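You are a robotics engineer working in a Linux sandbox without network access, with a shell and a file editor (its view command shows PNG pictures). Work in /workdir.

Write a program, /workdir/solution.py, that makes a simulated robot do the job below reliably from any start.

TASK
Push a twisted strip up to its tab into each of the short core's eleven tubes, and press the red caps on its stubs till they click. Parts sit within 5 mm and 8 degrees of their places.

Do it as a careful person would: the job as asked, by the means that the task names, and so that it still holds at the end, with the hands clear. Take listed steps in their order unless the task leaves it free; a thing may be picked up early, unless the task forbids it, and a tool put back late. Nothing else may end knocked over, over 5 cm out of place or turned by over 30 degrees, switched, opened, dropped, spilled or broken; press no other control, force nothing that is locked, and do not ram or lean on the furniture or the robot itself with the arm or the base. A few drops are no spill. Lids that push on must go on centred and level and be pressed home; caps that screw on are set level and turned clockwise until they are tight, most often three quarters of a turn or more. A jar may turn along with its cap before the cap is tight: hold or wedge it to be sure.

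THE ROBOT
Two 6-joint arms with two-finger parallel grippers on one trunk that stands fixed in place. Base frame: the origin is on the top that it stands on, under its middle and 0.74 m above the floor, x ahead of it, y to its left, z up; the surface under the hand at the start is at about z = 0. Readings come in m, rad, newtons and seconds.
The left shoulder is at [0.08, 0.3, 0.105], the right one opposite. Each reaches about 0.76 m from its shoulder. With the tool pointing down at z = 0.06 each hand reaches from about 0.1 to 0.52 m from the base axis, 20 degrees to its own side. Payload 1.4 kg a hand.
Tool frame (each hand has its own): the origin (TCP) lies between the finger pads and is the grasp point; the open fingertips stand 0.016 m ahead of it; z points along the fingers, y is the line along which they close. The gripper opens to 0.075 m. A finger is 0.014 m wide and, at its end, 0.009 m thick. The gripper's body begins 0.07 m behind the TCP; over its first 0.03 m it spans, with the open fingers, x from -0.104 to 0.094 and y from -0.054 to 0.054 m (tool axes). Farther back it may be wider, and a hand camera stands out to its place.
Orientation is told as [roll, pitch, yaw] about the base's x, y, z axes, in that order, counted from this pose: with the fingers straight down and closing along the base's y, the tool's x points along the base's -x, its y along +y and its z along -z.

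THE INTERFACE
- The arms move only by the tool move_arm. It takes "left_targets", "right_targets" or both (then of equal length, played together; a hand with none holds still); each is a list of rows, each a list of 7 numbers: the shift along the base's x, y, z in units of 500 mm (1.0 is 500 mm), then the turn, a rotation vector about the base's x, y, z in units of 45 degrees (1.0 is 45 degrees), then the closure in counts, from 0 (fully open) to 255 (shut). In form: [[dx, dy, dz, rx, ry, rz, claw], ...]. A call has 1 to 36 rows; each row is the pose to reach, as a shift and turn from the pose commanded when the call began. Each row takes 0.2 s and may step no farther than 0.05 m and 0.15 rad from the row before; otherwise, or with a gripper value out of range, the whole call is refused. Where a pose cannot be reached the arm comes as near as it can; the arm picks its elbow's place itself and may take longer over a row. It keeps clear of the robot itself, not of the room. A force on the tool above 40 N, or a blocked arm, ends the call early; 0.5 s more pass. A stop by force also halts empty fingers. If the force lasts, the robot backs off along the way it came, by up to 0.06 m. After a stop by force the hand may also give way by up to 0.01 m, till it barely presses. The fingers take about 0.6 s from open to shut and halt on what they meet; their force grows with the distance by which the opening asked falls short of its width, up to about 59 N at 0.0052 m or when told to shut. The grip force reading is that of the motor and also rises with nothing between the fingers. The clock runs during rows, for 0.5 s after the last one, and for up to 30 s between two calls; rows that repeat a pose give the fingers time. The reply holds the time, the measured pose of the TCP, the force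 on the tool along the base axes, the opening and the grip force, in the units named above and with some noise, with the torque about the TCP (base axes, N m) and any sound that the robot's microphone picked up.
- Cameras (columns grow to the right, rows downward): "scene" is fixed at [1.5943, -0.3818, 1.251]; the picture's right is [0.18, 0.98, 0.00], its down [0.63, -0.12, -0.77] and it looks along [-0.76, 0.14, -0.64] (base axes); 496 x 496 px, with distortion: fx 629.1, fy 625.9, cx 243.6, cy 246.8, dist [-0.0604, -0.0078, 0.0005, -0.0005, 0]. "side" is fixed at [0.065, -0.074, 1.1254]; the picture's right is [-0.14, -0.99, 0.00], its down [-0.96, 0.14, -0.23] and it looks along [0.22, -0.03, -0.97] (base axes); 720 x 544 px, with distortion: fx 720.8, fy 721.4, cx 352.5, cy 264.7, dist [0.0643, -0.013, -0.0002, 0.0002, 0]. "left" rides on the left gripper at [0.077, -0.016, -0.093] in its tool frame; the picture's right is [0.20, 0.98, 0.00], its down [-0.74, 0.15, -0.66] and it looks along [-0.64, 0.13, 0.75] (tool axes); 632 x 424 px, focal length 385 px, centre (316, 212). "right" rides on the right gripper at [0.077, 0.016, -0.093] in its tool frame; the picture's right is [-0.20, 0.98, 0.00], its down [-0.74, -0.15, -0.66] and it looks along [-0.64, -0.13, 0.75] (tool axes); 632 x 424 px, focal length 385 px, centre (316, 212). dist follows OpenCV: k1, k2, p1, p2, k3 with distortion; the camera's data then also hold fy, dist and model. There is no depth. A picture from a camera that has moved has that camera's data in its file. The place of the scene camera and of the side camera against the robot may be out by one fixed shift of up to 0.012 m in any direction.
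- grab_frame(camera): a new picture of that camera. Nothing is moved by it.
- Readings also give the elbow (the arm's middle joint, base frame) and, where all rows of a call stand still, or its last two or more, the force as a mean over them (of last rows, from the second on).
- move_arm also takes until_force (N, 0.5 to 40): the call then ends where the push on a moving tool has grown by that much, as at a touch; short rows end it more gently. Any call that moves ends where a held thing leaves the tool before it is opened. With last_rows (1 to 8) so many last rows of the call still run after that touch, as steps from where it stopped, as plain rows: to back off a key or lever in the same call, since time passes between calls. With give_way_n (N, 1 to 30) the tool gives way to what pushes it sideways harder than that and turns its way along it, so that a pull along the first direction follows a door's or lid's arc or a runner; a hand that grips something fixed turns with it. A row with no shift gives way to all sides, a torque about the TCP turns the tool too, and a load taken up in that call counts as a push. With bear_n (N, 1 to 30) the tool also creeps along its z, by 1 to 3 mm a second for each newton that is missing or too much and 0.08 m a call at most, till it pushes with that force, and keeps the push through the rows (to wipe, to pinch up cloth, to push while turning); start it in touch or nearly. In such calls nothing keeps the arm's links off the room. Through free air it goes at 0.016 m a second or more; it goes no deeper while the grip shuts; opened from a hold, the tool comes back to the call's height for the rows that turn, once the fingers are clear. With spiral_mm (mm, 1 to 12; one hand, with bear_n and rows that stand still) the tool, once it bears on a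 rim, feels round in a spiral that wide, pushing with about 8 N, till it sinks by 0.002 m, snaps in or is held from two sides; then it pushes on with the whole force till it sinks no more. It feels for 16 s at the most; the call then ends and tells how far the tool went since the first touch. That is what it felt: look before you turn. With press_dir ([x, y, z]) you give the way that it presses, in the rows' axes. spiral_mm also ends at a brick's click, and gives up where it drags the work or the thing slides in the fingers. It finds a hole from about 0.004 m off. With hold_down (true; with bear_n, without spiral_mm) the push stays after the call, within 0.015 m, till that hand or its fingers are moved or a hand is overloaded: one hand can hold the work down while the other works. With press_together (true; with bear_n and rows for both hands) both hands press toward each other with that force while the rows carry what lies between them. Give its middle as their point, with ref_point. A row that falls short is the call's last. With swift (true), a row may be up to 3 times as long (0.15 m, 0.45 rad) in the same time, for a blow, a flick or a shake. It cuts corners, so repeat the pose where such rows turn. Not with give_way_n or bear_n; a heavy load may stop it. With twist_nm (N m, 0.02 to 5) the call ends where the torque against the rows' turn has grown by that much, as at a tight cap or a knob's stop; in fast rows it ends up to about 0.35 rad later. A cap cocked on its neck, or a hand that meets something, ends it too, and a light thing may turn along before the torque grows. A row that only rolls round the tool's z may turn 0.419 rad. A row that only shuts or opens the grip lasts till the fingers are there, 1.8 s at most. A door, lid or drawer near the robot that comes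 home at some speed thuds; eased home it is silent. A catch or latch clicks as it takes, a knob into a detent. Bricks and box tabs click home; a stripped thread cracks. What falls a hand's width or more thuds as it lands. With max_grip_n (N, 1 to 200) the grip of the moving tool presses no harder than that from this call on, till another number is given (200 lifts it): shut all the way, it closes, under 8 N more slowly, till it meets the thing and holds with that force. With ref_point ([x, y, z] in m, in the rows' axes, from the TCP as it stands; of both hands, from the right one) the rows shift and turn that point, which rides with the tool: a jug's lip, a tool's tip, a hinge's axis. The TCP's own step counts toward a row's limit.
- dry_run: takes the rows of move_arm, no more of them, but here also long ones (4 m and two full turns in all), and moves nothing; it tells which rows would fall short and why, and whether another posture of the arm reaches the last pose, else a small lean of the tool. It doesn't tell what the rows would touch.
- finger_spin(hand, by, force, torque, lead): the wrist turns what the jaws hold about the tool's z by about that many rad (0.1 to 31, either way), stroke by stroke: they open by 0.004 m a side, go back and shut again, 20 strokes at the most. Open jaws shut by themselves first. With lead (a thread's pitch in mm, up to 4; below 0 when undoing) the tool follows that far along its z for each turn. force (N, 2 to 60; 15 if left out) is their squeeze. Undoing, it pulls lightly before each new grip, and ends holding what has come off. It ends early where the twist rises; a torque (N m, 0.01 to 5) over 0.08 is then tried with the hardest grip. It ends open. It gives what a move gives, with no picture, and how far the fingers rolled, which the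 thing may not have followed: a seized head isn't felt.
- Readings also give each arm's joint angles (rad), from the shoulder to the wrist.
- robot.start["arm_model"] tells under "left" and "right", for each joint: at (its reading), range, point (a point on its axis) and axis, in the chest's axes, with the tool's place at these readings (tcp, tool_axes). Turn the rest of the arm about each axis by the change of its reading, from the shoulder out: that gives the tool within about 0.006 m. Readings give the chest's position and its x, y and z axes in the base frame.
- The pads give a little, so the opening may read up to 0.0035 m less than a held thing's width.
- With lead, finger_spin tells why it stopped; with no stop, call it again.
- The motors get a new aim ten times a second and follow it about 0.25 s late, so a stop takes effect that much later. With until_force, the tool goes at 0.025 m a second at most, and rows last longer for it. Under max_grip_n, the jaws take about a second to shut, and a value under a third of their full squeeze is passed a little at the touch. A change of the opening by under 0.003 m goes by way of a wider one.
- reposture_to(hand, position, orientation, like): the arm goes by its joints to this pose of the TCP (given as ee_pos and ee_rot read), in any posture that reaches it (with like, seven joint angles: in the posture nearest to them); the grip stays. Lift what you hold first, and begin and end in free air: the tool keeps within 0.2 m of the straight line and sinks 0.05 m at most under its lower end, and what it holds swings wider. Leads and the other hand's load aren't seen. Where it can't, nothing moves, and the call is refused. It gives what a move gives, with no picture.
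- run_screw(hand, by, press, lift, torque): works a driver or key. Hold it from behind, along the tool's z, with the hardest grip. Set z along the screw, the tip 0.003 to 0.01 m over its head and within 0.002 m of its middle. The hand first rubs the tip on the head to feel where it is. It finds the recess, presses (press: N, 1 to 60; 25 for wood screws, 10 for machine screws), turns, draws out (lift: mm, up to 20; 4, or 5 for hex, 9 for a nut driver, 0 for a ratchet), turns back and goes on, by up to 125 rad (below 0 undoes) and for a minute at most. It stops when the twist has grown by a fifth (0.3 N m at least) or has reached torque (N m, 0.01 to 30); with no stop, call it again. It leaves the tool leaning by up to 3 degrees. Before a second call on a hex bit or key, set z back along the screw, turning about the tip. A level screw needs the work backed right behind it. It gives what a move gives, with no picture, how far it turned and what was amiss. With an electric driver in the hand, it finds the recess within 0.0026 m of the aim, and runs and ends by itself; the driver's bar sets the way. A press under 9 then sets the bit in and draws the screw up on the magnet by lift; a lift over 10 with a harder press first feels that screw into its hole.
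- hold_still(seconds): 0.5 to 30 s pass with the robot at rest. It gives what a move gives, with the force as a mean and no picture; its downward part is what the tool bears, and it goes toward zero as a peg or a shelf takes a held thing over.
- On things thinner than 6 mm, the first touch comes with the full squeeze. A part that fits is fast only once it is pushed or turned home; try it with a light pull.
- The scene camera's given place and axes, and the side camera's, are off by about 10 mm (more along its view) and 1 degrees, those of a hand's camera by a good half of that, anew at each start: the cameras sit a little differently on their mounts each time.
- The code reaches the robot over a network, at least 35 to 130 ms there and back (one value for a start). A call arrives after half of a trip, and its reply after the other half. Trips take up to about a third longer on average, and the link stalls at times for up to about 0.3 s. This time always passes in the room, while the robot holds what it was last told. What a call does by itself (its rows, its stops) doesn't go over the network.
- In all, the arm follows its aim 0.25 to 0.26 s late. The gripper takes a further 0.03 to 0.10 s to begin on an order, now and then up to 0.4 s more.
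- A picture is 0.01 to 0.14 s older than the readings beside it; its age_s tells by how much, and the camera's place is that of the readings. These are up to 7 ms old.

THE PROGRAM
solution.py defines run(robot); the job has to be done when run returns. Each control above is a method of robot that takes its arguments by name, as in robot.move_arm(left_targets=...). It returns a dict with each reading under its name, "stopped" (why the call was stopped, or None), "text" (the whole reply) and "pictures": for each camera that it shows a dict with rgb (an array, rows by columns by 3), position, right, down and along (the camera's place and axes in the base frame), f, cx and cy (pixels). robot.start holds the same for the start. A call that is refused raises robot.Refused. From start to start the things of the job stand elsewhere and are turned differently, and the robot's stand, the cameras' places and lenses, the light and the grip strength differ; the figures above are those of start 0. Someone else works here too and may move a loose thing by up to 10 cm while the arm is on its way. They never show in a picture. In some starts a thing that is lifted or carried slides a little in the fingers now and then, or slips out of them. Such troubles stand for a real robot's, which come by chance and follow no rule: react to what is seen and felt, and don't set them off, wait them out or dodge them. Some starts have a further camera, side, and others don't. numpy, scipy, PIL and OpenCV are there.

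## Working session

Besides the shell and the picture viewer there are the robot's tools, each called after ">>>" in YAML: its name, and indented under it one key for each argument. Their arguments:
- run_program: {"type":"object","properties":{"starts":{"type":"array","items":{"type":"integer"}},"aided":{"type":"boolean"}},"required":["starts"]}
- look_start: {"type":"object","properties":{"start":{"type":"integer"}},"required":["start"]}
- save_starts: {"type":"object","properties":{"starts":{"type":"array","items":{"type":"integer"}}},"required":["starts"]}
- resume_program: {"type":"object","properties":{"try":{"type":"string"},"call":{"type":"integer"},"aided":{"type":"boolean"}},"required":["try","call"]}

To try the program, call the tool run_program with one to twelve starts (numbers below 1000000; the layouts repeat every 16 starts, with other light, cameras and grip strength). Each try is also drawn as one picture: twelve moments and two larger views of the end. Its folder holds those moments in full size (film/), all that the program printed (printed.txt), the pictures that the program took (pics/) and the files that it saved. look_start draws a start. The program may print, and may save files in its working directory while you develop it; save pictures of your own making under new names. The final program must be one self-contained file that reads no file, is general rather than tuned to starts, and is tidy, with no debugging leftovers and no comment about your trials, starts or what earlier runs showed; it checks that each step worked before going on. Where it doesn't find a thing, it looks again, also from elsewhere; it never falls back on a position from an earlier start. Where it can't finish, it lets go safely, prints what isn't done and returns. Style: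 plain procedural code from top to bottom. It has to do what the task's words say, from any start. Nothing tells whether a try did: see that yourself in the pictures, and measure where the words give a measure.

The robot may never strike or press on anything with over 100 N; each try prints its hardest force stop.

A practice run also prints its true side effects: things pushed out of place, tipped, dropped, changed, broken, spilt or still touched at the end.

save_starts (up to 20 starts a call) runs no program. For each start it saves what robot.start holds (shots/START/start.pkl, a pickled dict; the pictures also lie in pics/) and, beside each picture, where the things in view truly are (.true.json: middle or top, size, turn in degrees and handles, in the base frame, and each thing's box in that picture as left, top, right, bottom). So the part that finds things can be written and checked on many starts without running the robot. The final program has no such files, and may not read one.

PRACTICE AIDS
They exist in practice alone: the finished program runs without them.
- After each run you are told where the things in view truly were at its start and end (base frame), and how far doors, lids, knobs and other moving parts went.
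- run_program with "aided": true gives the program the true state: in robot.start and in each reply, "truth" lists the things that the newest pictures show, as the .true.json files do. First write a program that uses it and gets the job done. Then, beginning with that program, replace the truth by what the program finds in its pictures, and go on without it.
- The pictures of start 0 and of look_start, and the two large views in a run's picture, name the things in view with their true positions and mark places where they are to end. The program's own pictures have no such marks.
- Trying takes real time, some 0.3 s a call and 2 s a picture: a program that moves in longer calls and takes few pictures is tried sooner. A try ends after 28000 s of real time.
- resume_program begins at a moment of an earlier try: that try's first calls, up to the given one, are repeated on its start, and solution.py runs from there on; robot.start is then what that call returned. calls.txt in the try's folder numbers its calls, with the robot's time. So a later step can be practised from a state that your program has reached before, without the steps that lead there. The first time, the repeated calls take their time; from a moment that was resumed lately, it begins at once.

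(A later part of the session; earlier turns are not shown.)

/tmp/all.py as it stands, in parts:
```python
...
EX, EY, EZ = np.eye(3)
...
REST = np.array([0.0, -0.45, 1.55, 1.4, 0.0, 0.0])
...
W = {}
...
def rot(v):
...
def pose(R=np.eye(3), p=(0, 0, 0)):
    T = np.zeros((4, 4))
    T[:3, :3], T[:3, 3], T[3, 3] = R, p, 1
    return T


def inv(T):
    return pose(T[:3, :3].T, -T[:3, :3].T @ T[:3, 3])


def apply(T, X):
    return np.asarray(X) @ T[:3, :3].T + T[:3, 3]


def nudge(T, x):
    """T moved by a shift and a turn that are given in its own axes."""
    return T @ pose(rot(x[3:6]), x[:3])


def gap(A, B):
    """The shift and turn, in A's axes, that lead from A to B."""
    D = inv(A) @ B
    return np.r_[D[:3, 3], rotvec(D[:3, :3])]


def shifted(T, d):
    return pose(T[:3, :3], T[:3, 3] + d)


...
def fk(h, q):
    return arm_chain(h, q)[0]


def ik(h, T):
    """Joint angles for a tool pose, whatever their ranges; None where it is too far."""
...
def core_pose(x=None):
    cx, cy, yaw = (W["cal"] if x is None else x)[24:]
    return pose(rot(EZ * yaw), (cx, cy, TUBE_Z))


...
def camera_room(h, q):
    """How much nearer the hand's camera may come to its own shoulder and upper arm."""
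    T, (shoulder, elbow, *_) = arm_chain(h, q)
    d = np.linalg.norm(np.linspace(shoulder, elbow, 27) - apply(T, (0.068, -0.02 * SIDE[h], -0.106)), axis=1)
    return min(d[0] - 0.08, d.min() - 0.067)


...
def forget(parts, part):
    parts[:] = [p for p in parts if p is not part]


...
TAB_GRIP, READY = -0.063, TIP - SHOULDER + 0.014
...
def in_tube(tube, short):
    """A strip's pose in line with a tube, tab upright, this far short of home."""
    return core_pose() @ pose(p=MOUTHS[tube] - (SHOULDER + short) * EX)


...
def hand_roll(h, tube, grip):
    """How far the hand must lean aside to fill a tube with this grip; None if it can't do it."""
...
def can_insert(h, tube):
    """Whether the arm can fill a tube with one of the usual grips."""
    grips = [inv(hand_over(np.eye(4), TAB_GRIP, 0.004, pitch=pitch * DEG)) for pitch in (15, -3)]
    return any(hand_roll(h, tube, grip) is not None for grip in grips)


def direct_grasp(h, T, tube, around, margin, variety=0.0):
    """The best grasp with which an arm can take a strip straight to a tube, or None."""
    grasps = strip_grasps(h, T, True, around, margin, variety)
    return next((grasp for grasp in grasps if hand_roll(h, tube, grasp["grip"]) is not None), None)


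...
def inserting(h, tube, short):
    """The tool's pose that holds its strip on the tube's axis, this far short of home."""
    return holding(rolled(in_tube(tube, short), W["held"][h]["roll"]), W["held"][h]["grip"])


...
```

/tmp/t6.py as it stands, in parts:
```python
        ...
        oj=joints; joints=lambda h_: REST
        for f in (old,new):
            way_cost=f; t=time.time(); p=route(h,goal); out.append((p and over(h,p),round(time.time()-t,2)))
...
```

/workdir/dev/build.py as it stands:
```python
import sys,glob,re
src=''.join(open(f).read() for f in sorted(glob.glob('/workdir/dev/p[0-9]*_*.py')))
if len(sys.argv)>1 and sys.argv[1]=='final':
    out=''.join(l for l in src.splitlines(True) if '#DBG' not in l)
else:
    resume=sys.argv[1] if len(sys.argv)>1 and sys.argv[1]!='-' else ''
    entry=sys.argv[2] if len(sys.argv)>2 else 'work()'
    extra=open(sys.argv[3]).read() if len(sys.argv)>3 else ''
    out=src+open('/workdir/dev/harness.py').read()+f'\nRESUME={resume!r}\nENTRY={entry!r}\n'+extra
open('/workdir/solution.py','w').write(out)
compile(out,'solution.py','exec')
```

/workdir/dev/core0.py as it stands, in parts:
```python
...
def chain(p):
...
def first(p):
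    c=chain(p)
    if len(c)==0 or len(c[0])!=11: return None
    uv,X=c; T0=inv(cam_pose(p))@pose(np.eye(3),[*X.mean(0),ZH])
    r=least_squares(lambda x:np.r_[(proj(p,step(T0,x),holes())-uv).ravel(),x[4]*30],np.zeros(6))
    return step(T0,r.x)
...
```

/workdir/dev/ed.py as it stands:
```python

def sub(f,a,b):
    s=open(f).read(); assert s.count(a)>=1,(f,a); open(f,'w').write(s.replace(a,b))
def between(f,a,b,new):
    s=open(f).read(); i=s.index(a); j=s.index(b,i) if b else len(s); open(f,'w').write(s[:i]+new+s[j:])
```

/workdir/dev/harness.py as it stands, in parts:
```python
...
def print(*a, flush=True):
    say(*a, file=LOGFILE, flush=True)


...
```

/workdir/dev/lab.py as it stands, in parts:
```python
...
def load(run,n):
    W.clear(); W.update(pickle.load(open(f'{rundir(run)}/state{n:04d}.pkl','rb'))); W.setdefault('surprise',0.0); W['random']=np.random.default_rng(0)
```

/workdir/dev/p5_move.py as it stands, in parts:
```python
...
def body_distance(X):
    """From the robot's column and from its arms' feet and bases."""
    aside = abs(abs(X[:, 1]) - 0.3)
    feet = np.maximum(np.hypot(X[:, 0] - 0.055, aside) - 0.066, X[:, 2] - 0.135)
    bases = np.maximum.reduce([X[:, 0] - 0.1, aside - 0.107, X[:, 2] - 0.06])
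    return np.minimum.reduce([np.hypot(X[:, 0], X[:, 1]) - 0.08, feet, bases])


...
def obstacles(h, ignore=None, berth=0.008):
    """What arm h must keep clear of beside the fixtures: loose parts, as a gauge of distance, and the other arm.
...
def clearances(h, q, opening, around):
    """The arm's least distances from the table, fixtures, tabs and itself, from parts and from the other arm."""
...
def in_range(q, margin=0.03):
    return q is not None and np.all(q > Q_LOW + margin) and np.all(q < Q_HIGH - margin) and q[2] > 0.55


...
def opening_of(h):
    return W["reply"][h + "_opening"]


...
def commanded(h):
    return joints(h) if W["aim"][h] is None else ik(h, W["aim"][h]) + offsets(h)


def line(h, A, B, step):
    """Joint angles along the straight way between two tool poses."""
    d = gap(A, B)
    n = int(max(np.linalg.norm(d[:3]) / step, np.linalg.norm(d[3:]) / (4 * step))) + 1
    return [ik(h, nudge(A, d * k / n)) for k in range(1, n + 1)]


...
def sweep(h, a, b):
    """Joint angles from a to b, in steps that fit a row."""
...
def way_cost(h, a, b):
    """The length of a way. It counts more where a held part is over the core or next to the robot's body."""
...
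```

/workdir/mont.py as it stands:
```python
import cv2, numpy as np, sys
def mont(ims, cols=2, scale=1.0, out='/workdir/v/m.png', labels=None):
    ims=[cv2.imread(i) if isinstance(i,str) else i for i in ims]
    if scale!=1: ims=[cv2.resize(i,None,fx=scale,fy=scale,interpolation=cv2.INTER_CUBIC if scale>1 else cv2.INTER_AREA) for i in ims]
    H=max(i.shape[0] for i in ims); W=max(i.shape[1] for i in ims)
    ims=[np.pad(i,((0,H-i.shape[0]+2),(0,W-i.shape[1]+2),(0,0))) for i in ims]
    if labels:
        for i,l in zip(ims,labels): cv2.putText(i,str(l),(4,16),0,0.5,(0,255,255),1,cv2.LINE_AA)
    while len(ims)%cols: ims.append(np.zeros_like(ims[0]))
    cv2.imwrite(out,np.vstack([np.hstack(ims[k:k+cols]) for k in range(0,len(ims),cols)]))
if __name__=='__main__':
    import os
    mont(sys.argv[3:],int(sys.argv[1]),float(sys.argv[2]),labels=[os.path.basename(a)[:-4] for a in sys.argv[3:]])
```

```bash
cd /workdir/dev; cat > /tmp/e1.py <<'E'
from ed import *
between('p5_move.py','def way_cost','def route','''def way_cost(h, a, b):
    """The length of a way. It counts more where a held part is high up, over the core or next to the robot's body."""
    held, length = W["held"][h], np.linalg.norm(b - a)
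    if held is None:
        return length
    X = np.array([apply(fk(h, q), held["grip"][:3, 3]) for q in np.linspace(a, b, 9)])
    x, y, _ = apply(inv(core_pose()), X).T
    depth = np.maximum(np.minimum(x + 0.06, 0.25 - abs(y)), 0.07 - body_distance(X * (1, 1, 0)))
    return length * (1 + 6 * np.clip(depth / 0.05, 0, 1).mean() + 15 * np.maximum(X[:, 2] - 0.12, 0).mean())


''')
E
PYTHONPATH=.:$PYTHONPATH python /tmp/e1.py; sed -i 's/tube=5 if can_insert(h,5) else (1 if h==.left. else 9)/ts=[t for t in range(11) if can_insert(h,t)]; tube=ts[-1] if h=="left" else ts[0]/' /tmp/t6.py; PYTHONPATH=.:$PYTHONPATH python /tmp/t6.py
```

```text
192 right [ 0.343 -0.547] [((6, 26, 0.037, 0.18), 2.44), ((10, 29, 0.134, 0.3), 2.73)]
192 right [ 0.358 -0.429] [((9, 34, 0.157, 0.18), 0.94), ((8, 31, 0.113, 0.16), 0.91)]
192 right [ 0.358 -0.396] [((8, 32, 0.075, 0.16), 0.93), ((8, 34, 0.034, 0.17), 1.01)]
192 right [ 0.382 -0.33 ] [((10, 29, 0.098, 0.19), 1.83), ((9, 30, 0.102, 0.3), 3.48)]
193 right [ 0.366 -0.388] [((2, 22, -0.009, 0.13), 0.78), ((10, 31, 0.187, 0.22), 1.67)]
193 right [ 0.364 -0.354] [((1, 24, -0.014, 0.13), 1.0), ((7, 29, 0.079, 0.16), 1.08)]
193 left [0.321 0.368] [((0, 18, -0.062, 0.19), 0.84), ((0, 15, -0.062, 0.12), 0.92)]
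194 right [ 0.405 -0.498] [((7, 32, 0.001, 0.22), 1.8), ((8, 29, 0.023, 0.2), 1.51)]
194 right [ 0.36  -0.279] [((0, 25, -0.043, 0.19), 0.73), ((0, 24, -0.041, 0.13), 0.72)]
194 left [0.361 0.164] [((0, 17, -0.041, 0.12), 0.72), ((0, 20, -0.032, 0.17), 0.71)]
194 left [0.409 0.331] [((3, 16, 0.003, 0.24), 0.57), ((3, 17, 0.016, 0.19), 0.65)]
195 right [ 0.328 -0.485] [((9, 35, 0.024, 0.31), 5.14), ((11, 27, 0.048, 0.22), 4.22)]
195 right [ 0.365 -0.274] [((9, 32, 0.088, 0.19), 1.52), ((9, 30, 0.082, 0.32), 5.27)]
195 left [0.364 0.164] [((0, 16, -0.039, 0.13), 0.69), ((0, 15, -0.037, 0.18), 0.79)]
195 left [0.349 0.418] [((0, 16, -0.055, 0.13), 0.78), ((0, 14, -0.037, 0.12), 0.77)]
197 right [ 0.32  -0.349] [((4, 31, 0.034, 0.14), 1.75), ((4, 27, 0.05, 0.17), 2.15)]
197 right [ 0.324 -0.255] [((5, 27, 0.062, 0.14), 2.14), ((4, 31, 0.053, 0.14), 1.39)]
197 left [0.315 0.484] [((0, 21, -0.062, 0.16), 0.57), ((0, 20, -0.061, 0.12), 0.63)]
```

```bash
cd /workdir/dev; cat > /tmp/e1.py <<'E'
from ed import *
between('p5_move.py','def route','def travel','''def carrying_vias(h, A, B):
    """Random postures between two tool poses, with the hand low over the mat before the core and turned aside."""
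    spans = (0.1, 0.03, 0.08, -1.3, -0.6), (0.9, 0.15, 0.17, 1.3, 0.3)
    for share, before, z, yaw, pitch in W["random"].uniform(*spans, (250, 5)):
        M = nudge(A, share * gap(A, B))
        yield ik(h, pose(rot(EZ * yaw) @ M[:3, :3] @ rot(-EY * pitch), (core_pose()[0, 3] - before, M[1, 3], z)))


def route(h, goal):
    """A free way to the goal, by one more posture if need be; None if none is found."""
    around, start = obstacles(h), commanded(h)
    ends = np.minimum(*(clearances(h, q, opening_of(h), around) for q in (start, goal)))
    margins = np.minimum(ends - 0.002, (0.02, 0.02, 0.025))
    vias = [(start + goal) / 2, REST]
    vias += list((start + goal) / 2 + (0, -0.2, -0.1, 0, 0, 0)
                 + W["random"].normal(size=(150, 6)) * (0.3, 0.25, 0.3, 0.3, 0.3, 0.3))
    if W["held"][h] is not None:
        vias += carrying_vias(h, fk(h, start), fk(h, goal))
    for via in sorted(filter(in_range, vias), key=lambda q: way_cost(h, start, q) + way_cost(h, q, goal)):
        if np.all(clearances(h, via, opening_of(h), around) > margins):
            path = sweep(h, start, via) + sweep(h, via, goal)
            if all(np.all(clearances(h, q, opening_of(h), around) > margins) for q in path):
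                return path
    return None


''')
E
PYTHONPATH=.:$PYTHONPATH python /tmp/e1.py; sed -i 's/for f in (old,new):/for f in (new,new):/' /tmp/t6.py; PYTHONPATH=.:$PYTHONPATH python /tmp/t6.py
```

```text
192 right [ 0.343 -0.547] [((6, 27, 0.043, 0.18), 2.14), ((8, 39, 0.037, 0.18), 4.5)]
192 right [ 0.358 -0.429] [((1, 27, -0.019, 0.16), 1.84), ((0, 29, -0.037, 0.16), 2.39)]
192 right [ 0.358 -0.396] [((0, 34, -0.042, 0.16), 1.96), ((0, 28, -0.049, 0.16), 1.33)]
192 right [ 0.382 -0.33 ] [((11, 43, 0.059, 0.18), 7.91), ((9, 27, 0.059, 0.18), 3.6)]
193 right [ 0.366 -0.388] [((2, 22, -0.009, 0.13), 1.84), ((0, 23, -0.04, 0.13), 1.77)]
193 right [ 0.364 -0.354] [((0, 29, -0.022, 0.13), 1.26), ((0, 26, -0.026, 0.13), 1.87)]
193 left [0.321 0.368] [((0, 16, -0.075, 0.12), 1.22), ((0, 17, -0.077, 0.14), 1.19)]
194 right [ 0.405 -0.498] [((7, 32, 0.001, 0.22), 3.67), ((8, 29, 0.036, 0.25), 3.94)]
194 right [ 0.36  -0.279] [((0, 25, -0.034, 0.13), 1.43), ((8, 26, -0.008, 0.16), 2.68)]
194 left [0.361 0.164] [((0, 14, -0.073, 0.11), 1.25), ((0, 15, -0.066, 0.13), 1.0)]
194 left [0.409 0.331] [((0, 15, -0.06, 0.14), 1.12), ((0, 16, -0.079, 0.14), 0.94)]
195 right [ 0.328 -0.485] [((12, 31, 0.059, 0.15), 4.9), ((9, 35, 0.024, 0.31), 8.04)]
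195 right [ 0.365 -0.274] [((9, 32, 0.039, 0.14), 2.33), ((13, 30, 0.079, 0.16), 4.68)]
195 left [0.364 0.164] [((0, 14, -0.038, 0.11), 0.77), ((0, 17, -0.041, 0.11), 0.87)]
195 left [0.349 0.418] [((0, 17, -0.033, 0.1), 0.74), ((0, 15, -0.037, 0.11), 0.66)]
197 right [ 0.32  -0.349] [((0, 35, -0.054, 0.14), 2.22), ((0, 33, -0.031, 0.14), 3.96)]
197 right [ 0.324 -0.255] [((1, 30, -0.014, 0.14), 3.3), ((0, 34, -0.052, 0.14), 3.76)]
197 left [0.315 0.484] [((0, 20, -0.058, 0.1), 0.84), ((0, 21, -0.054, 0.09), 0.66)]
```

```bash
cd /workdir/dev; cat > /tmp/t7.py <<'E'
from lab import *
import glob
class R:
    def dry_run(s,**k): return {'text':''}
run='/workdir/runs/048_start195'
n=int(sorted(glob.glob(run+'/state*'))[0][-8:-4]); load(run.split('/')[-1],n); W['robot']=R()
s=[s for s in W['strips'] if abs(s['T'][1,3]+0.274)<0.01][0]; h='right'
tube=[t for t in range(11) if can_insert(h,t)][0]
g=direct_grasp(h,s['T'],tube,obstacles(h,s),0.003); W['held'][h]=g; g['roll']=0; forget(W['strips'],s)
start=ik(h,shifted(g['tool'],0.08*EZ)); goal=ik(h,shifted(inserting(h,tube,READY+0.005),0.03*EZ))
joints=lambda h_: REST
around=obstacles(h)
print(tube,in_tube(tube,0)[:3,3],start,goal,clearances(h,start,0,around),clearances(h,goal,0,around))
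vias=sorted(filter(in_range,carrying_vias(h,fk(h,start),fk(h,goal))),key=lambda q: way_cost(h,start,q)+way_cost(h,q,goal))
print(len(vias))
for via in vias[:12]+vias[12:60:6]:
    path=sweep(h,start,via)+sweep(h,via,goal); C=np.array([clearances(h,q,0,around) for q in path])
    k=C[:,0].argmin()
    print(round(way_cost(h,start,via)+way_cost(h,via,goal),1),fk(h,via)[:3,3],C.min(0),C.argmin(0),len(path),round(min(camera_room(h,q) for q in path),3))
E
PYTHONPATH=.:$PYTHONPATH python /tmp/t7.py
```

```text
0 [0.415 0.086 0.045] [ 0.113 -0.206  2.015  1.06   0.033  0.117] [1.2   0.538 1.27  1.237 0.244 1.19 ] [0.028 0.08  0.299] [ 0.016  0.064 -0.006]
192
4.0 [ 0.232 -0.161  0.104] [ 0.003  0.049 -0.006] [ 1  4 12] 13 0.076
4.2 [ 0.224 -0.18   0.098] [ 0.01   0.056 -0.006] [ 3  3 11] 12 0.072
4.4 [ 0.232 -0.166  0.096] [-0.018  0.012 -0.006] [ 7  3 10] 12 0.087
4.7 [ 0.223 -0.129  0.112] [-0.003  0.035 -0.006] [ 8  7 13] 14 0.09
5.0 [ 0.231 -0.123  0.123] [-0.003  0.063 -0.006] [17 19 19] 21 0.074
5.2 [ 0.224 -0.156  0.118] [ 0.014  0.059 -0.006] [13 13 14] 15 0.087
5.2 [ 0.23  -0.116  0.088] [-0.003  0.045 -0.006] [10  5 13] 14 0.077
5.2 [ 0.228 -0.119  0.157] [ 0.013  0.058 -0.006] [ 9  9 10] 11 0.092
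5.3 [ 0.223 -0.158  0.082] [-0.009 -0.004 -0.006] [13  9 17] 18 0.087
5.4 [ 0.245 -0.158  0.119] [ 0.002  0.053 -0.008] [21  7 23] 25 0.073
5.4 [ 0.22  -0.185  0.152] [ 0.007  0.064 -0.006] [ 9 12 12] 13 0.085
5.6 [ 0.237 -0.118  0.136] [-0.002  0.058 -0.007] [19 20 21] 23 0.082
5.7 [ 0.229 -0.168  0.1  ] [ 0.     0.025 -0.006] [14 10 19] 20 0.087
6.0 [ 0.253 -0.19   0.112] [ 0.01   0.059 -0.009] [22 22 23] 25 0.06
6.7 [ 0.236 -0.233  0.125] [ 0.014  0.058 -0.006] [11 11 12] 13 0.079
6.9 [ 0.257 -0.139  0.164] [ 0.011  0.058 -0.008] [12 12 12] 14 0.089
7.1 [ 0.229 -0.237  0.11 ] [-0.003  0.064 -0.006] [ 3 14 14] 15 0.006
7.4 [ 0.241 -0.064  0.097] [-0.01   0.025 -0.006] [ 7  9 14] 15 0.093
7.7 [ 0.262 -0.118  0.142] [ 0.014  0.063 -0.006] [ 8  9 10] 11 0.092
7.9 [ 0.249 -0.235  0.141] [ 0.014  0.06  -0.006] [13 13 14] 15 0.054
```

```bash
cd /workdir/runs; for r in 04[2-8]_start*; do [ -f $r/dbg.txt ] && grep -E "give up|thud|left the|slipped|lost" $r/dbg.txt | sed "s/^/$r /" | cut -c1-130; done | grep -v DROPPED | head -50; ls -d 04[2-8]_start* | wc -l
```

```text
043_start115 505   >> head pan, tilt: [-0.063, 0.895] | heard: thud | stopped in row 9 (right hand): the held thing left the tool;
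043_start117 356 give up True [0.153,-0.202,0.064] 
043_start117 602   >> stopped in row 10 (left hand): the held thing left the tool; the commanded pose is now the measured one
046_start152 112   >> stopped in row 4 (right hand): the held thing left the tool; the commanded pose is now the measured one
046_start152 112 give up False [0.216,-0.17,0.032] 
046_start152 610   >> stopped in row 15 (left hand): the held thing left the tool; the commanded pose is now the measured one
046_start154 147   >> heard: thud, thud, thud
046_start157 224 give up True [0.214,-0.262,0.054] 
046_start157 701 give up True [0.21,-0.1,0.054] 
046_start157 740   >> stopped in row 4 (right hand): the held thing left the tool; the commanded pose is now the measured one
046_start157 779   >> stopped in row 7 (right hand): the held thing left the tool; the commanded pose is now the measured one
046_start157 779 give up False [0.259,-0.16,0.082] 
046_start159 238 give up True [0.185,0.108,0.08] 
047_start179 181 give up True [0.211,0.079,0.026] 
047_start179 547 give up True [0.211,0.001,0.055] 
047_start181 439   >> heard: thud | stopped in row 23 (right hand): the held thing left the tool; the commanded pose is now the me
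047_start183 420   >> stopped in row 6 (right hand): the held thing left the tool; the commanded pose is now the measured one
047_start184 228   >> stopped in row 1 (left hand): the held thing left the tool; the commanded pose is now the measured one
047_start184 228 give up False [0.249,-0.088,0.095] 
047_start184 616   >> stopped in row 4 (right hand): the held thing left the tool; the commanded pose is now the measured one
047_start189 965   >> heard: thud | stopped in row 13 (left hand): the held thing left the tool; the commanded pose is now the mea
047_start189 965 give up False [0.416,-0.017,0.147] 
048_start194 539   >> stopped in row 5 (right hand): the held thing left the tool; the commanded pose is now the measured one
048_start195 766   >> stopped in row 8 (left hand): the held thing left the tool; the commanded pose is now the measured one
048_start195 880 give up True [0.258,0.063,0.089] 
048_start195 884   >> stopped in row 8 (left hand): the held thing left the tool; the commanded pose is now the measured one
048_start195 944 give up True [0.208,0.085,0.054] 
048_start197 349   >> stopped in row 11 (left hand): the held thing left the tool; the commanded pose is now the measured one
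048_start197 349 give up False [0.187,0.069,0.09] 
048_start198 105 give up True [0.198,-0.292,0.051] 
048_start199 842   >> stopped in row 6 (right hand): the held thing left the tool; the commanded pose is now the measured one
048_start199 848 give up False [0.412,-0.287,0.121] 
54
```

```bash
cd /workdir/dev; cat > /tmp/e1.py <<'E'
from ed import *
between('p5_move.py','def way_cost','def travel','''def carrying_cost(A, B, grip):
    """The length of a straight way. It counts more where the part is over the core or next to the robot's body."""
    X, d = np.linspace((A @ grip)[:3, 3], (B @ grip)[:3, 3], 12), gap(A, B)
    x, y, _ = apply(inv(core_pose()), X).T
    depth = np.maximum(np.minimum(x + 0.05, 0.25 - abs(y)), 0.07 - body_distance(X * (1, 1, 0)))
    return (np.linalg.norm(d[:3]) + np.linalg.norm(d[3:]) / 4) * (1 + 6 * np.clip(depth / 0.05, 0, 1).mean())


def carrying_ways(h, start, goal):
    """Ways of two straight legs that keep a held part low and, as far as can be, over the mat; the best first."""
    A, B, grip = fk(h, start), fk(h, goal), W["held"][h]["grip"]
    vias, spans = [nudge(A, gap(A, B) / 2)], ((0.1, 0.03, 0.08, -0.8, -0.5), (0.9, 0.17, 0.16, 0.8, 0.2))
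    for share, before, z, yaw, pitch in W["random"].uniform(*spans, (200, 5)):
        M = nudge(A, share * gap(A, B))
        vias.append(pose(rot(EZ * yaw) @ M[:3, :3] @ rot(-EY * pitch), (core_pose()[0, 3] - before, M[1, 3], z)))
    for T in sorted(vias, key=lambda T: carrying_cost(A, T, grip) + carrying_cost(T, B, grip)):
        way = line(h, A, T, 0.033) + line(h, T, B, 0.033)
        if all(in_range(q, 0) for q in way) and in_range(ik(h, T), 0.1):
            yield way


def joint_ways(h, start, goal):
    """Ways by one more posture, the shortest first."""
    vias = [(start + goal) / 2, REST]
    vias += list((start + goal) / 2 + (0, -0.2, -0.1, 0, 0, 0)
                 + W["random"].normal(size=(150, 6)) * (0.3, 0.25, 0.3, 0.3, 0.3, 0.3))
    for via in sorted(filter(in_range, vias), key=lambda q: np.linalg.norm(q - start) + np.linalg.norm(q - goal)):
        yield sweep(h, start, via) + sweep(h, via, goal)


def route(h, goal):
    """A free way to the goal; None if none is found."""
    def is_free(q):
        return np.all(clearances(h, q, opening_of(h), around) > margins)

    around, start = obstacles(h), commanded(h)
    ends = np.minimum(*(clearances(h, q, opening_of(h), around) for q in (start, goal)))
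    margins = np.minimum(ends - 0.002, (0.02, 0.02, 0.025))
    ways = itertools.chain(carrying_ways(h, start, goal) if W["held"][h] else (), joint_ways(h, start, goal))
    return next((way for way in ways if all(map(is_free, way[2::4])) and all(map(is_free, way))), None)


''')
E
PYTHONPATH=.:$PYTHONPATH python /tmp/e1.py; cat > /tmp/t6.py <<'E'
from lab import *
import glob
class R:
    def dry_run(s,**k): return {'text':''}
def over(h,path,start):
    X=np.array([apply(fk(h,q),W['held'][h]['grip'][:3,3]) for q in path]); x,y,z=apply(inv(core_pose()),X).T
    return int(np.sum((x>-0.02)&(abs(y)<0.2))),len(path),round(float(x[abs(y)<0.2].max(initial=-1)),3),round(float(X[:,2].max()),2),round(float(abs(np.diff([start]+path,axis=0)).max()),2)
jw=joint_ways
def joint_ways(*a):
    used.append(1); yield from jw(*a)
for run in sorted(glob.glob('/workdir/runs/048_start*'))[:int(sys.argv[1])]:
    n=int(sorted(glob.glob(run+'/state*'))[0][-8:-4]); load(run.split('/')[-1],n); W['robot']=R()
    for s in list(W['strips']):
        if s['T'][0,3]<0.3 or abs(s['T'][1,3]-core_pose()[1,3])<0.2: continue
        h='left' if s['T'][1,3]>0 else 'right'
        ts=[t for t in range(11) if can_insert(h,t)]
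        out=[]
        for tube in (ts[0],ts[len(ts)//2],ts[-1]):
            g=direct_grasp(h,s['T'],tube,obstacles(h,s),0.003)
            if not g: continue
            W['held'][h]=g; g['roll']=hand_roll(h,tube,g['grip']); ks=list(W['strips']); forget(W['strips'],s)
            start=ik(h,shifted(g['tool'],0.08*EZ)); goal=ik(h,shifted(inserting(h,tube,READY+0.005),0.03*EZ))
            keep=commanded; commanded=lambda h_:start
            oj=joints; joints=lambda h_: REST
            used=[]; t=time.time(); p=route(h,goal); out.append((tube,p and over(h,p,start),'J' if used else '',round(time.time()-t,1)))
            commanded=keep; joints=oj; W['held'][h]=None; W['strips'][:]=ks
        print(run[-3:],h[0],s['T'][:2,3],str(out).replace(' ',''))
E
PYTHONPATH=.:$PYTHONPATH python /tmp/t6.py 6
```

```text
192 r [ 0.343 -0.547] [(0,(13,26,0.1,0.27,3.6),'',1.2),(5,(10,24,0.079,0.22,3.6),'',1.8),(10,(3,19,0.045,0.21,3.6),'',2.2)]
192 r [ 0.358 -0.429] [(0,(14,27,0.157,0.16,1.39),'',2.5),(5,(0,21,-0.07,0.16,1.37),'',0.4),(10,(0,14,-0.073,0.16,1.33),'',0.3)]
192 r [ 0.358 -0.396] [(0,(4,22,-0.014,0.16,1.53),'',2.3),(5,(0,17,-0.072,0.16,1.5),'',0.3),(10,(0,17,-0.073,0.16,1.45),'',0.9)]
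192 r [ 0.382 -0.33 ] [(0,(13,27,0.111,0.26,1.6),'',1.6),(5,(9,24,0.07,0.22,1.59),'',2.0),(10,(3,20,0.022,0.32,1.59),'',2.6)]
192 l [0.437 0.094] []
192 l [0.327 0.333] []
193 r [ 0.366 -0.388] [(0,(13,23,0.062,0.14,1.08),'',0.6),(5,(9,23,0.031,0.17,1.1),'',0.7),(10,(3,17,0.048,0.17,1.09),'',0.9)]
193 r [ 0.37  -0.517] []
193 r [ 0.364 -0.354] [(0,(11,24,0.029,0.13,1.2),'',0.7),(5,(0,19,-0.062,0.12,1.23),'',0.6),(10,(0,15,-0.077,0.13,1.16),'',0.3)]
193 l [0.322 0.168] []
193 l [0.321 0.368] [(0,(0,14,-0.079,0.11,1.1),'',0.4),(2,(0,16,-0.057,0.09,1.13),'',0.3),(4,(0,14,-0.074,0.1,1.07),'',0.3)]
194 r [ 0.405 -0.498] [(0,(9,25,0.072,0.24,1.21),'',1.1),(5,(3,24,-0.016,0.13,1.18),'',1.0),(10,(2,25,-0.002,0.3,1.19),'',2.4)]
194 r [ 0.36  -0.279] [(0,(7,24,0.015,0.18,1.63),'',1.3),(5,(0,19,-0.073,0.13,1.55),'',0.6),(10,(0,21,-0.04,0.2,1.65),'',1.2)]
194 r [ 0.361 -0.312] [(5,(6,22,0.009,0.14,1.51),'',0.7),(10,(0,23,-0.03,0.21,1.54),'',1.2)]
194 l [0.361 0.164] [(0,(0,15,-0.068,0.11,1.1),'',0.2),(3,(0,14,-0.063,0.11,1.08),'',0.2),(6,(0,16,-0.084,0.12,1.13),'',0.2)]
194 l [0.359 0.229] [(0,(0,14,-0.077,0.11,1.34),'',0.2),(3,(0,14,-0.057,0.11,1.37),'',0.2)]
194 l [0.369 0.401] []
194 l [0.409 0.331] [(0,(0,14,-0.062,0.11,1.77),'',0.2),(3,(0,13,-0.054,0.11,1.69),'',0.2),(6,(0,15,-0.078,0.12,1.75),'',0.2)]
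194 l [0.419 0.318] []
195 r [ 0.328 -0.485] [(0,(9,27,0.026,0.23,1.28),'',3.4),(5,(0,18,-0.085,0.14,1.23),'',0.3),(10,(0,21,-0.085,0.14,1.2),'',0.9)]
195 r [ 0.365 -0.274] [(0,(11,27,0.023,0.23,1.9),'',1.7),(5,(0,17,-0.072,0.14,1.84),'',0.2),(10,(0,18,-0.057,0.14,1.83),'',1.0)]
195 l [0.364 0.164] [(0,(0,14,-0.049,0.09,0.98),'',0.2),(3,(0,14,-0.048,0.09,1.06),'',0.2),(6,(0,14,-0.043,0.11,1.06),'',0.3)]
195 l [0.349 0.418] [(0,(0,13,-0.045,0.11,2.43),'',0.3),(3,(0,13,-0.038,0.1,2.49),'',0.4),(6,(0,15,-0.038,0.1,2.7),'',0.3)]
197 r [ 0.32  -0.349] [(6,(6,27,0.074,0.17,0.68),'',1.4),(8,(0,17,-0.052,0.14,0.62),'',1.1),(10,(0,19,-0.079,0.14,0.64),'',0.3)]
197 r [ 0.324 -0.255] [(6,(8,27,0.101,0.25,1.95),'',2.2),(8,(0,18,-0.063,0.14,1.85),'',0.3),(10,(0,18,-0.07,0.14,1.87),'',0.2)]
197 l [0.317 0.418] []
197 l [0.315 0.484] [(0,(0,20,-0.064,0.11,2.18),'',1.0),(5,(0,18,-0.063,0.08,2.14),'',0.2),(10,(0,18,-0.065,0.08,2.18),'',0.3)]
198 r [ 0.344 -0.472] [(0,(0,22,-0.075,0.13,2.37),'',0.3),(5,(0,22,-0.073,0.13,2.33),'',1.4),(10,(0,22,-0.079,0.13,2.35),'',0.2)]
198 r [ 0.343 -0.406] [(0,(0,22,-0.075,0.13,2.16),'',0.2),(5,(0,22,-0.077,0.14,2.13),'',0.4),(10,(0,22,-0.079,0.13,2.14),'',0.2)]
198 l [0.336 0.198] [(0,(0,15,-0.085,0.18,1.44),'',0.3),(1,(0,15,-0.082,0.18,1.42),'',0.3),(2,(0,15,-0.09,0.18,1.45),'',0.3)]
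198 l [0.336 0.132] [(0,(0,16,-0.085,0.18,1.23),'',0.3),(1,(0,17,-0.09,0.18,1.24),'',0.3),(2,(0,17,-0.042,0.18,1.26),'',0.2)]
198 l [0.348 0.301] []
```

```bash
cd /workdir/dev; sed -i 's/^from lab import \*/from lab import *\nimport lab/; s/keep=commanded; commanded=/keep=commanded; lab.commanded=/; s/oj=joints; joints=/oj=joints; lab.joints=/; s/commanded=keep; joints=oj/lab.commanded=keep; lab.joints=oj/; s/^for run in sorted/lab.joint_ways=joint_ways\nif len(sys.argv)>2: lab.carrying_ways=lambda *a: ()\nfor run in sorted/' /tmp/t6.py; PYTHONPATH=.:$PYTHONPATH python /tmp/t6.py 6 | grep -v "\[\]"; echo OLD;  PYTHONPATH=.:$PYTHONPATH python /tmp/t6.py 3 old | grep -v "\[\]"
```

```text
192 r [ 0.343 -0.547] [(0,(0,22,-0.067,0.11,0.13),'',1.0),(5,(0,19,-0.076,0.1,0.15),'',0.4),(10,(0,19,-0.084,0.09,0.11),'',0.4)]
192 r [ 0.358 -0.429] [(0,(0,16,-0.039,0.11,0.16),'',0.8),(5,(0,11,-0.059,0.15,0.21),'',0.3),(10,(0,8,-0.067,0.11,0.18),'',0.2)]
192 r [ 0.358 -0.396] [(0,(0,14,-0.043,0.11,0.18),'',2.7),(5,(0,11,-0.076,0.13,0.16),'',0.2),(10,(0,7,-0.07,0.11,0.16),'',0.1)]
192 r [ 0.382 -0.33 ] [(0,(3,13,0.011,0.12,0.2),'',0.5),(5,(1,9,-0.018,0.12,0.14),'',0.4),(10,(2,6,-0.005,0.12,0.13),'',0.4)]
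193 r [ 0.366 -0.388] [(0,(0,16,-0.068,0.1,0.17),'',3.4),(5,(0,10,-0.06,0.11,0.17),'',0.3),(10,(0,7,-0.048,0.12,0.15),'',0.6)]
193 r [ 0.364 -0.354] [(0,(0,14,-0.02,0.12,0.15),'',1.7),(5,(0,11,-0.067,0.13,0.16),'',0.2),(10,(0,5,-0.085,0.1,0.26),'',0.2)]
193 l [0.321 0.368] [(0,(0,10,-0.084,0.09,0.13),'',0.1),(2,(0,13,-0.069,0.13,0.11),'',0.2),(4,(0,15,-0.063,0.11,0.11),'',0.2)]
194 r [ 0.405 -0.498] [(0,(10,22,0.027,0.13,0.17),'',2.2),(5,(0,18,-0.076,0.1,0.23),'',0.2),(10,(0,14,-0.077,0.13,0.21),'',1.1)]
194 r [ 0.36  -0.279] [(0,(0,13,-0.03,0.12,0.21),'',0.6),(5,(1,9,-0.019,0.14,0.14),'',0.1),(10,(0,6,-0.051,0.1,0.1),'',0.1)]
194 r [ 0.361 -0.312] [(5,(0,10,-0.083,0.13,0.15),'',0.2),(10,(0,6,-0.067,0.12,0.11),'',0.1)]
194 l [0.361 0.164] [(0,(0,4,-0.045,0.1,0.12),'',0.1),(3,(0,7,-0.04,0.1,0.13),'',0.1),(6,(1,10,-0.011,0.11,0.18),'',0.3)]
194 l [0.359 0.229] [(0,(0,6,-0.061,0.1,0.11),'',0.1),(3,(0,10,-0.068,0.11,0.11),'',0.2)]
194 l [0.409 0.331] [(0,(0,11,-0.081,0.12,0.13),'',0.2),(3,(0,13,-0.077,0.13,0.15),'',0.2),(6,(0,15,-0.033,0.12,0.14),'',1.0)]
195 r [ 0.328 -0.485] [(0,(0,18,-0.063,0.11,0.18),'',0.5),(5,(0,14,-0.067,0.09,0.16),'',0.2),(10,(0,10,-0.06,0.14,0.16),'',0.5)]
195 r [ 0.365 -0.274] [(0,(2,13,-0.008,0.12,0.13),'',0.4),(5,(0,9,-0.052,0.1,0.17),'',0.1),(10,(0,5,-0.06,0.11,0.13),'',0.1)]
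195 l [0.364 0.164] [(0,(0,4,-0.024,0.1,0.11),'',0.1),(3,(0,7,-0.067,0.1,0.11),'',0.1),(6,(2,9,-0.011,0.11,0.13),'',0.3)]
195 l [0.349 0.418] [(0,(0,13,-0.079,0.1,0.18),'',0.3),(3,(0,14,-0.067,0.09,0.18),'',0.2),(6,(7,20,0.019,0.15,0.14),'',4.3)]
197 r [ 0.32  -0.349] [(6,(0,18,-0.074,0.12,0.23),'',3.5),(8,(0,16,-0.06,0.11,0.19),'',0.3),(10,(0,12,-0.073,0.09,0.22),'',0.3)]
197 r [ 0.324 -0.255] [(6,(0,12,-0.038,0.11,0.16),'',1.3),(8,(0,10,-0.054,0.11,0.14),'',0.3),(10,(0,8,-0.068,0.11,0.15),'',0.3)]
197 l [0.315 0.484] [(0,(0,12,-0.074,0.11,0.2),'',1.4),(5,(0,13,-0.053,0.11,0.19),'',0.3),(10,(0,20,-0.042,0.13,0.22),'',2.0)]
198 r [ 0.344 -0.472] [(0,(0,16,-0.09,0.14,0.23),'',0.4),(5,(0,12,-0.043,0.13,0.2),'',0.8),(10,(0,8,-0.049,0.12,0.23),'',0.8)]
198 r [ 0.343 -0.406] [(0,(0,14,-0.069,0.1,0.16),'',0.2),(5,(0,14,-0.06,0.14,0.16),'',0.4),(10,(0,14,-0.07,0.12,0.14),'',0.9)]
198 l [0.336 0.198] [(0,(0,8,-0.068,0.11,0.12),'',0.3),(1,(0,10,-0.069,0.11,0.13),'',0.7),(2,(0,11,-0.062,0.11,0.14),'',0.7)]
198 l [0.336 0.132] [(0,(0,6,-0.061,0.1,0.1),'',0.3),(1,(0,8,-0.067,0.13,0.14),'',0.6),(2,(0,8,-0.055,0.1,0.15),'',0.5)]
OLD
192 r [ 0.343 -0.547] [(0,(9,21,0.063,0.2,0.09),'J',0.8),(5,(9,23,0.094,0.27,0.07),'J',0.6),(10,(4,20,0.003,0.14,0.09),'J',0.2)]
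192 r [ 0.358 -0.429] [(0,(8,14,0.052,0.11,0.12),'J',0.1),(5,(6,12,0.067,0.16,0.13),'J',0.1),(10,(0,8,-0.047,0.1,0.13),'J',0.1)]
192 r [ 0.358 -0.396] [(0,(8,14,0.041,0.11,0.11),'J',0.1),(5,(5,11,0.018,0.14,0.12),'J',0.1),(10,(0,8,-0.038,0.1,0.12),'J',0.1)]
192 r [ 0.382 -0.33 ] [(0,(9,12,0.05,0.18,0.12),'J',0.1),(5,(8,13,0.098,0.23,0.1),'J',0.3),(10,(5,8,0.026,0.15,0.12),'J',0.2)]
193 r [ 0.366 -0.388] [(0,(8,14,0.041,0.11,0.12),'J',0.1),(5,(6,12,0.054,0.22,0.12),'J',0.1),(10,(1,8,-0.01,0.18,0.11),'J',0.1)]
193 r [ 0.364 -0.354] [(0,(8,12,0.029,0.11,0.12),'J',0.1),(5,(6,10,0.048,0.16,0.13),'J',0.1),(10,(0,6,-0.028,0.1,0.13),'J',0.0)]
193 l [0.321 0.368] [(0,(0,10,-0.065,0.09,0.1),'J',0.1),(2,(0,11,-0.022,0.09,0.11),'J',0.1),(4,(3,14,0.021,0.15,0.12),'J',0.1)]
194 r [ 0.405 -0.498] [(0,(14,25,0.122,0.28,0.12),'J',1.9),(5,(9,24,0.071,0.09,0.11),'J',0.2),(10,(3,20,0.024,0.21,0.12),'J',0.2)]
194 r [ 0.36  -0.279] [(0,(8,11,0.028,0.12,0.12),'J',0.2),(5,(3,7,0.0,0.1,0.15),'J',0.1),(10,(0,6,-0.059,0.18,0.11),'J',0.1)]
194 r [ 0.361 -0.312] [(5,(4,9,0.024,0.16,0.11),'J',0.1),(10,(2,6,-0.008,0.14,0.14),'J',0.1)]
194 l [0.361 0.164] [(0,(1,4,-0.02,0.1,0.12),'J',0.0),(3,(2,6,-0.007,0.11,0.1),'J',0.1),(6,(6,9,0.028,0.15,0.08),'J',0.1)]
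194 l [0.359 0.229] [(0,(0,6,-0.05,0.1,0.11),'J',0.1),(3,(2,8,-0.01,0.11,0.1),'J',0.1)]
194 l [0.409 0.331] [(0,(0,10,-0.027,0.1,0.11),'J',0.1),(3,(2,10,0.012,0.1,0.13),'J',0.1),(6,(6,14,0.075,0.18,0.12),'J',0.1)]
```

```bash
cd /workdir/dev && python build.py final && python unused.py; awk 'length>120' ../solution.py | wc -l; wc -l ../solution.py; diff <(cat final051.py) ../solution.py | head -220
```

```text
unused top {'run'}
row_of_mouths shadows {'row'}
merge unused {'T'}
find_core shadows {'row'}
2422 lines []
0
2422 ../solution.py
1101a1102,1131
> def carrying_cost(A, B, grip):
>     """The length of a straight way. It counts more where the part is over the core or next to the robot's body."""
>     X, d = np.linspace((A @ grip)[:3, 3], (B @ grip)[:3, 3], 12), gap(A, B)
>     x, y, _ = apply(inv(core_pose()), X).T
>     depth = np.maximum(np.minimum(x + 0.05, 0.25 - abs(y)), 0.07 - body_distance(X * (1, 1, 0)))
>     return (np.linalg.norm(d[:3]) + np.linalg.norm(d[3:]) / 4) * (1 + 6 * np.clip(depth / 0.05, 0, 1).mean())
> 
> 
> def carrying_ways(h, start, goal):
>     """Ways of two straight legs that keep a held part low and, as far as can be, over the mat; the best first."""
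>     A, B, grip = fk(h, start), fk(h, goal), W["held"][h]["grip"]
>     vias, spans = [nudge(A, gap(A, B) / 2)], ((0.1, 0.03, 0.08, -0.8, -0.5), (0.9, 0.17, 0.16, 0.8, 0.2))
>     for share, before, z, yaw, pitch in W["random"].uniform(*spans, (200, 5)):
>         M = nudge(A, share * gap(A, B))
>         vias.append(pose(rot(EZ * yaw) @ M[:3, :3] @ rot(-EY * pitch), (core_pose()[0, 3] - before, M[1, 3], z)))
>     for T in sorted(vias, key=lambda T: carrying_cost(A, T, grip) + carrying_cost(T, B, grip)):
>         way = line(h, A, T, 0.033) + line(h, T, B, 0.033)
>         if all(in_range(q, 0) for q in way) and in_range(ik(h, T), 0.1):
>             yield way
> 
> 
> def joint_ways(h, start, goal):
>     """Ways by one more posture, the shortest first."""
>     vias = [(start + goal) / 2, REST]
>     vias += list((start + goal) / 2 + (0, -0.2, -0.1, 0, 0, 0)
>                  + W["random"].normal(size=(150, 6)) * (0.3, 0.25, 0.3, 0.3, 0.3, 0.3))
>     for via in sorted(filter(in_range, vias), key=lambda q: np.linalg.norm(q - start) + np.linalg.norm(q - goal)):
>         yield sweep(h, start, via) + sweep(h, via, goal)
> 
> 
1103c1133,1136
<     """A free way to the goal, by one more posture if need be; None if none is found."""
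---
>     """A free way to the goal; None if none is found."""
>     def is_free(q):
>         return np.all(clearances(h, q, opening_of(h), around) > margins)
> 
1107,1115c1140,1141
<     vias = [(start + goal) / 2, REST]
<     vias += list((start + goal) / 2 + (0, -0.2, -0.1, 0, 0, 0)
<                  + W["random"].normal(size=(150, 6)) * (0.3, 0.25, 0.3, 0.3, 0.3, 0.3))
<     for via in sorted(vias, key=lambda q: np.linalg.norm(q - start) + np.linalg.norm(q - goal)):
<         if in_range(via) and np.all(clearances(h, via, opening_of(h), around) > margins):
<             path = sweep(h, start, via) + sweep(h, via, goal)
<             if all(np.all(clearances(h, q, opening_of(h), around) > margins) for q in path):
<                 return path
<     return None
---
>     ways = itertools.chain(carrying_ways(h, start, goal) if W["held"][h] else (), joint_ways(h, start, goal))
>     return next((way for way in ways if all(map(is_free, way[2::4])) and all(map(is_free, way))), None)
1488,1489c1514,1515
< def caps_beside(T):
<     return [cap for cap in W["caps"] if cdist(apply(T, SPINE), cap["T"][None, :3, 3]).min() < 0.055]
---
> def caps_beside(T, caps, within=0.055):
>     return [cap for cap in caps if cdist(apply(T, SPINE), cap["T"][None, :3, 3]).min() < within]
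1515c1541
<     by_neck = not direct and ((direct, margin) in LAST_RESORT or not caps_beside(T))
---
>     by_neck = not direct and ((direct, margin) in LAST_RESORT or not caps_beside(T, W["caps"]))
2022c2048
< def low_grasps(h, T, around):
---
> def low_grasps(h, T, around, margin):
2027,2028c2053,2054
<         if (is_clear(h, grasp["tool"], grasp["up"], 0.036, around, (0.001, 0.004))
<                 and is_clear(h, shifted(grasp["tool"], grasp["out"]), EZ, 0.024, around, (0.001, 0.004))):
---
>         if (is_clear(h, grasp["tool"], grasp["up"], 0.036, around, (0.001, margin))
>                 and is_clear(h, shifted(grasp["tool"], grasp["out"]), EZ, 0.024, around, (0.001, margin))):
2068c2094
<     low = low_grasps(h, T, around) if margin < 0 and by_the_mouths(apply(T, CAP_SHAPE)).any() else ()
---
>     low = low_grasps(h, T, around, margin + 0.006) if margin < 0 and by_the_mouths(apply(T, CAP_SHAPE)).any() else ()
2297c2323,2324
<     The strips go before a cap that needs a tight grasp, and not into a tube that is over such a part.
---
>     The strips go before a cap that needs a tight grasp, unless they lie so near it that they could
>     knock it under the core; and they don't go into a tube that is over such a part.
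2304c2331,2335
<     return (cap_step(caps, None, ROOMY) or strip_step(strips, tube, ASIDE if over else MANNERS)
---
>     manners = ASIDE if over else MANNERS
>     apart = [strip for strip in strips if not caps_beside(strip["T"], caps, 0.032)]
>     hemmed = [cap for strip in strips for cap in caps_beside(strip["T"], caps, 0.032) if cap["fails"] < 3]
>     return (cap_step(caps, None, ROOMY) or strip_step(apart, tube, manners)
>             or cap_step(hemmed, None, MANNERS + LAST_RESORT) or strip_step(strips, tube, manners)
2310c2341
<     caps = [cap for strip in strips for cap in caps_beside(strip["T"])]
---
>     caps = [cap for strip in strips for cap in caps_beside(strip["T"], W["caps"])]
```

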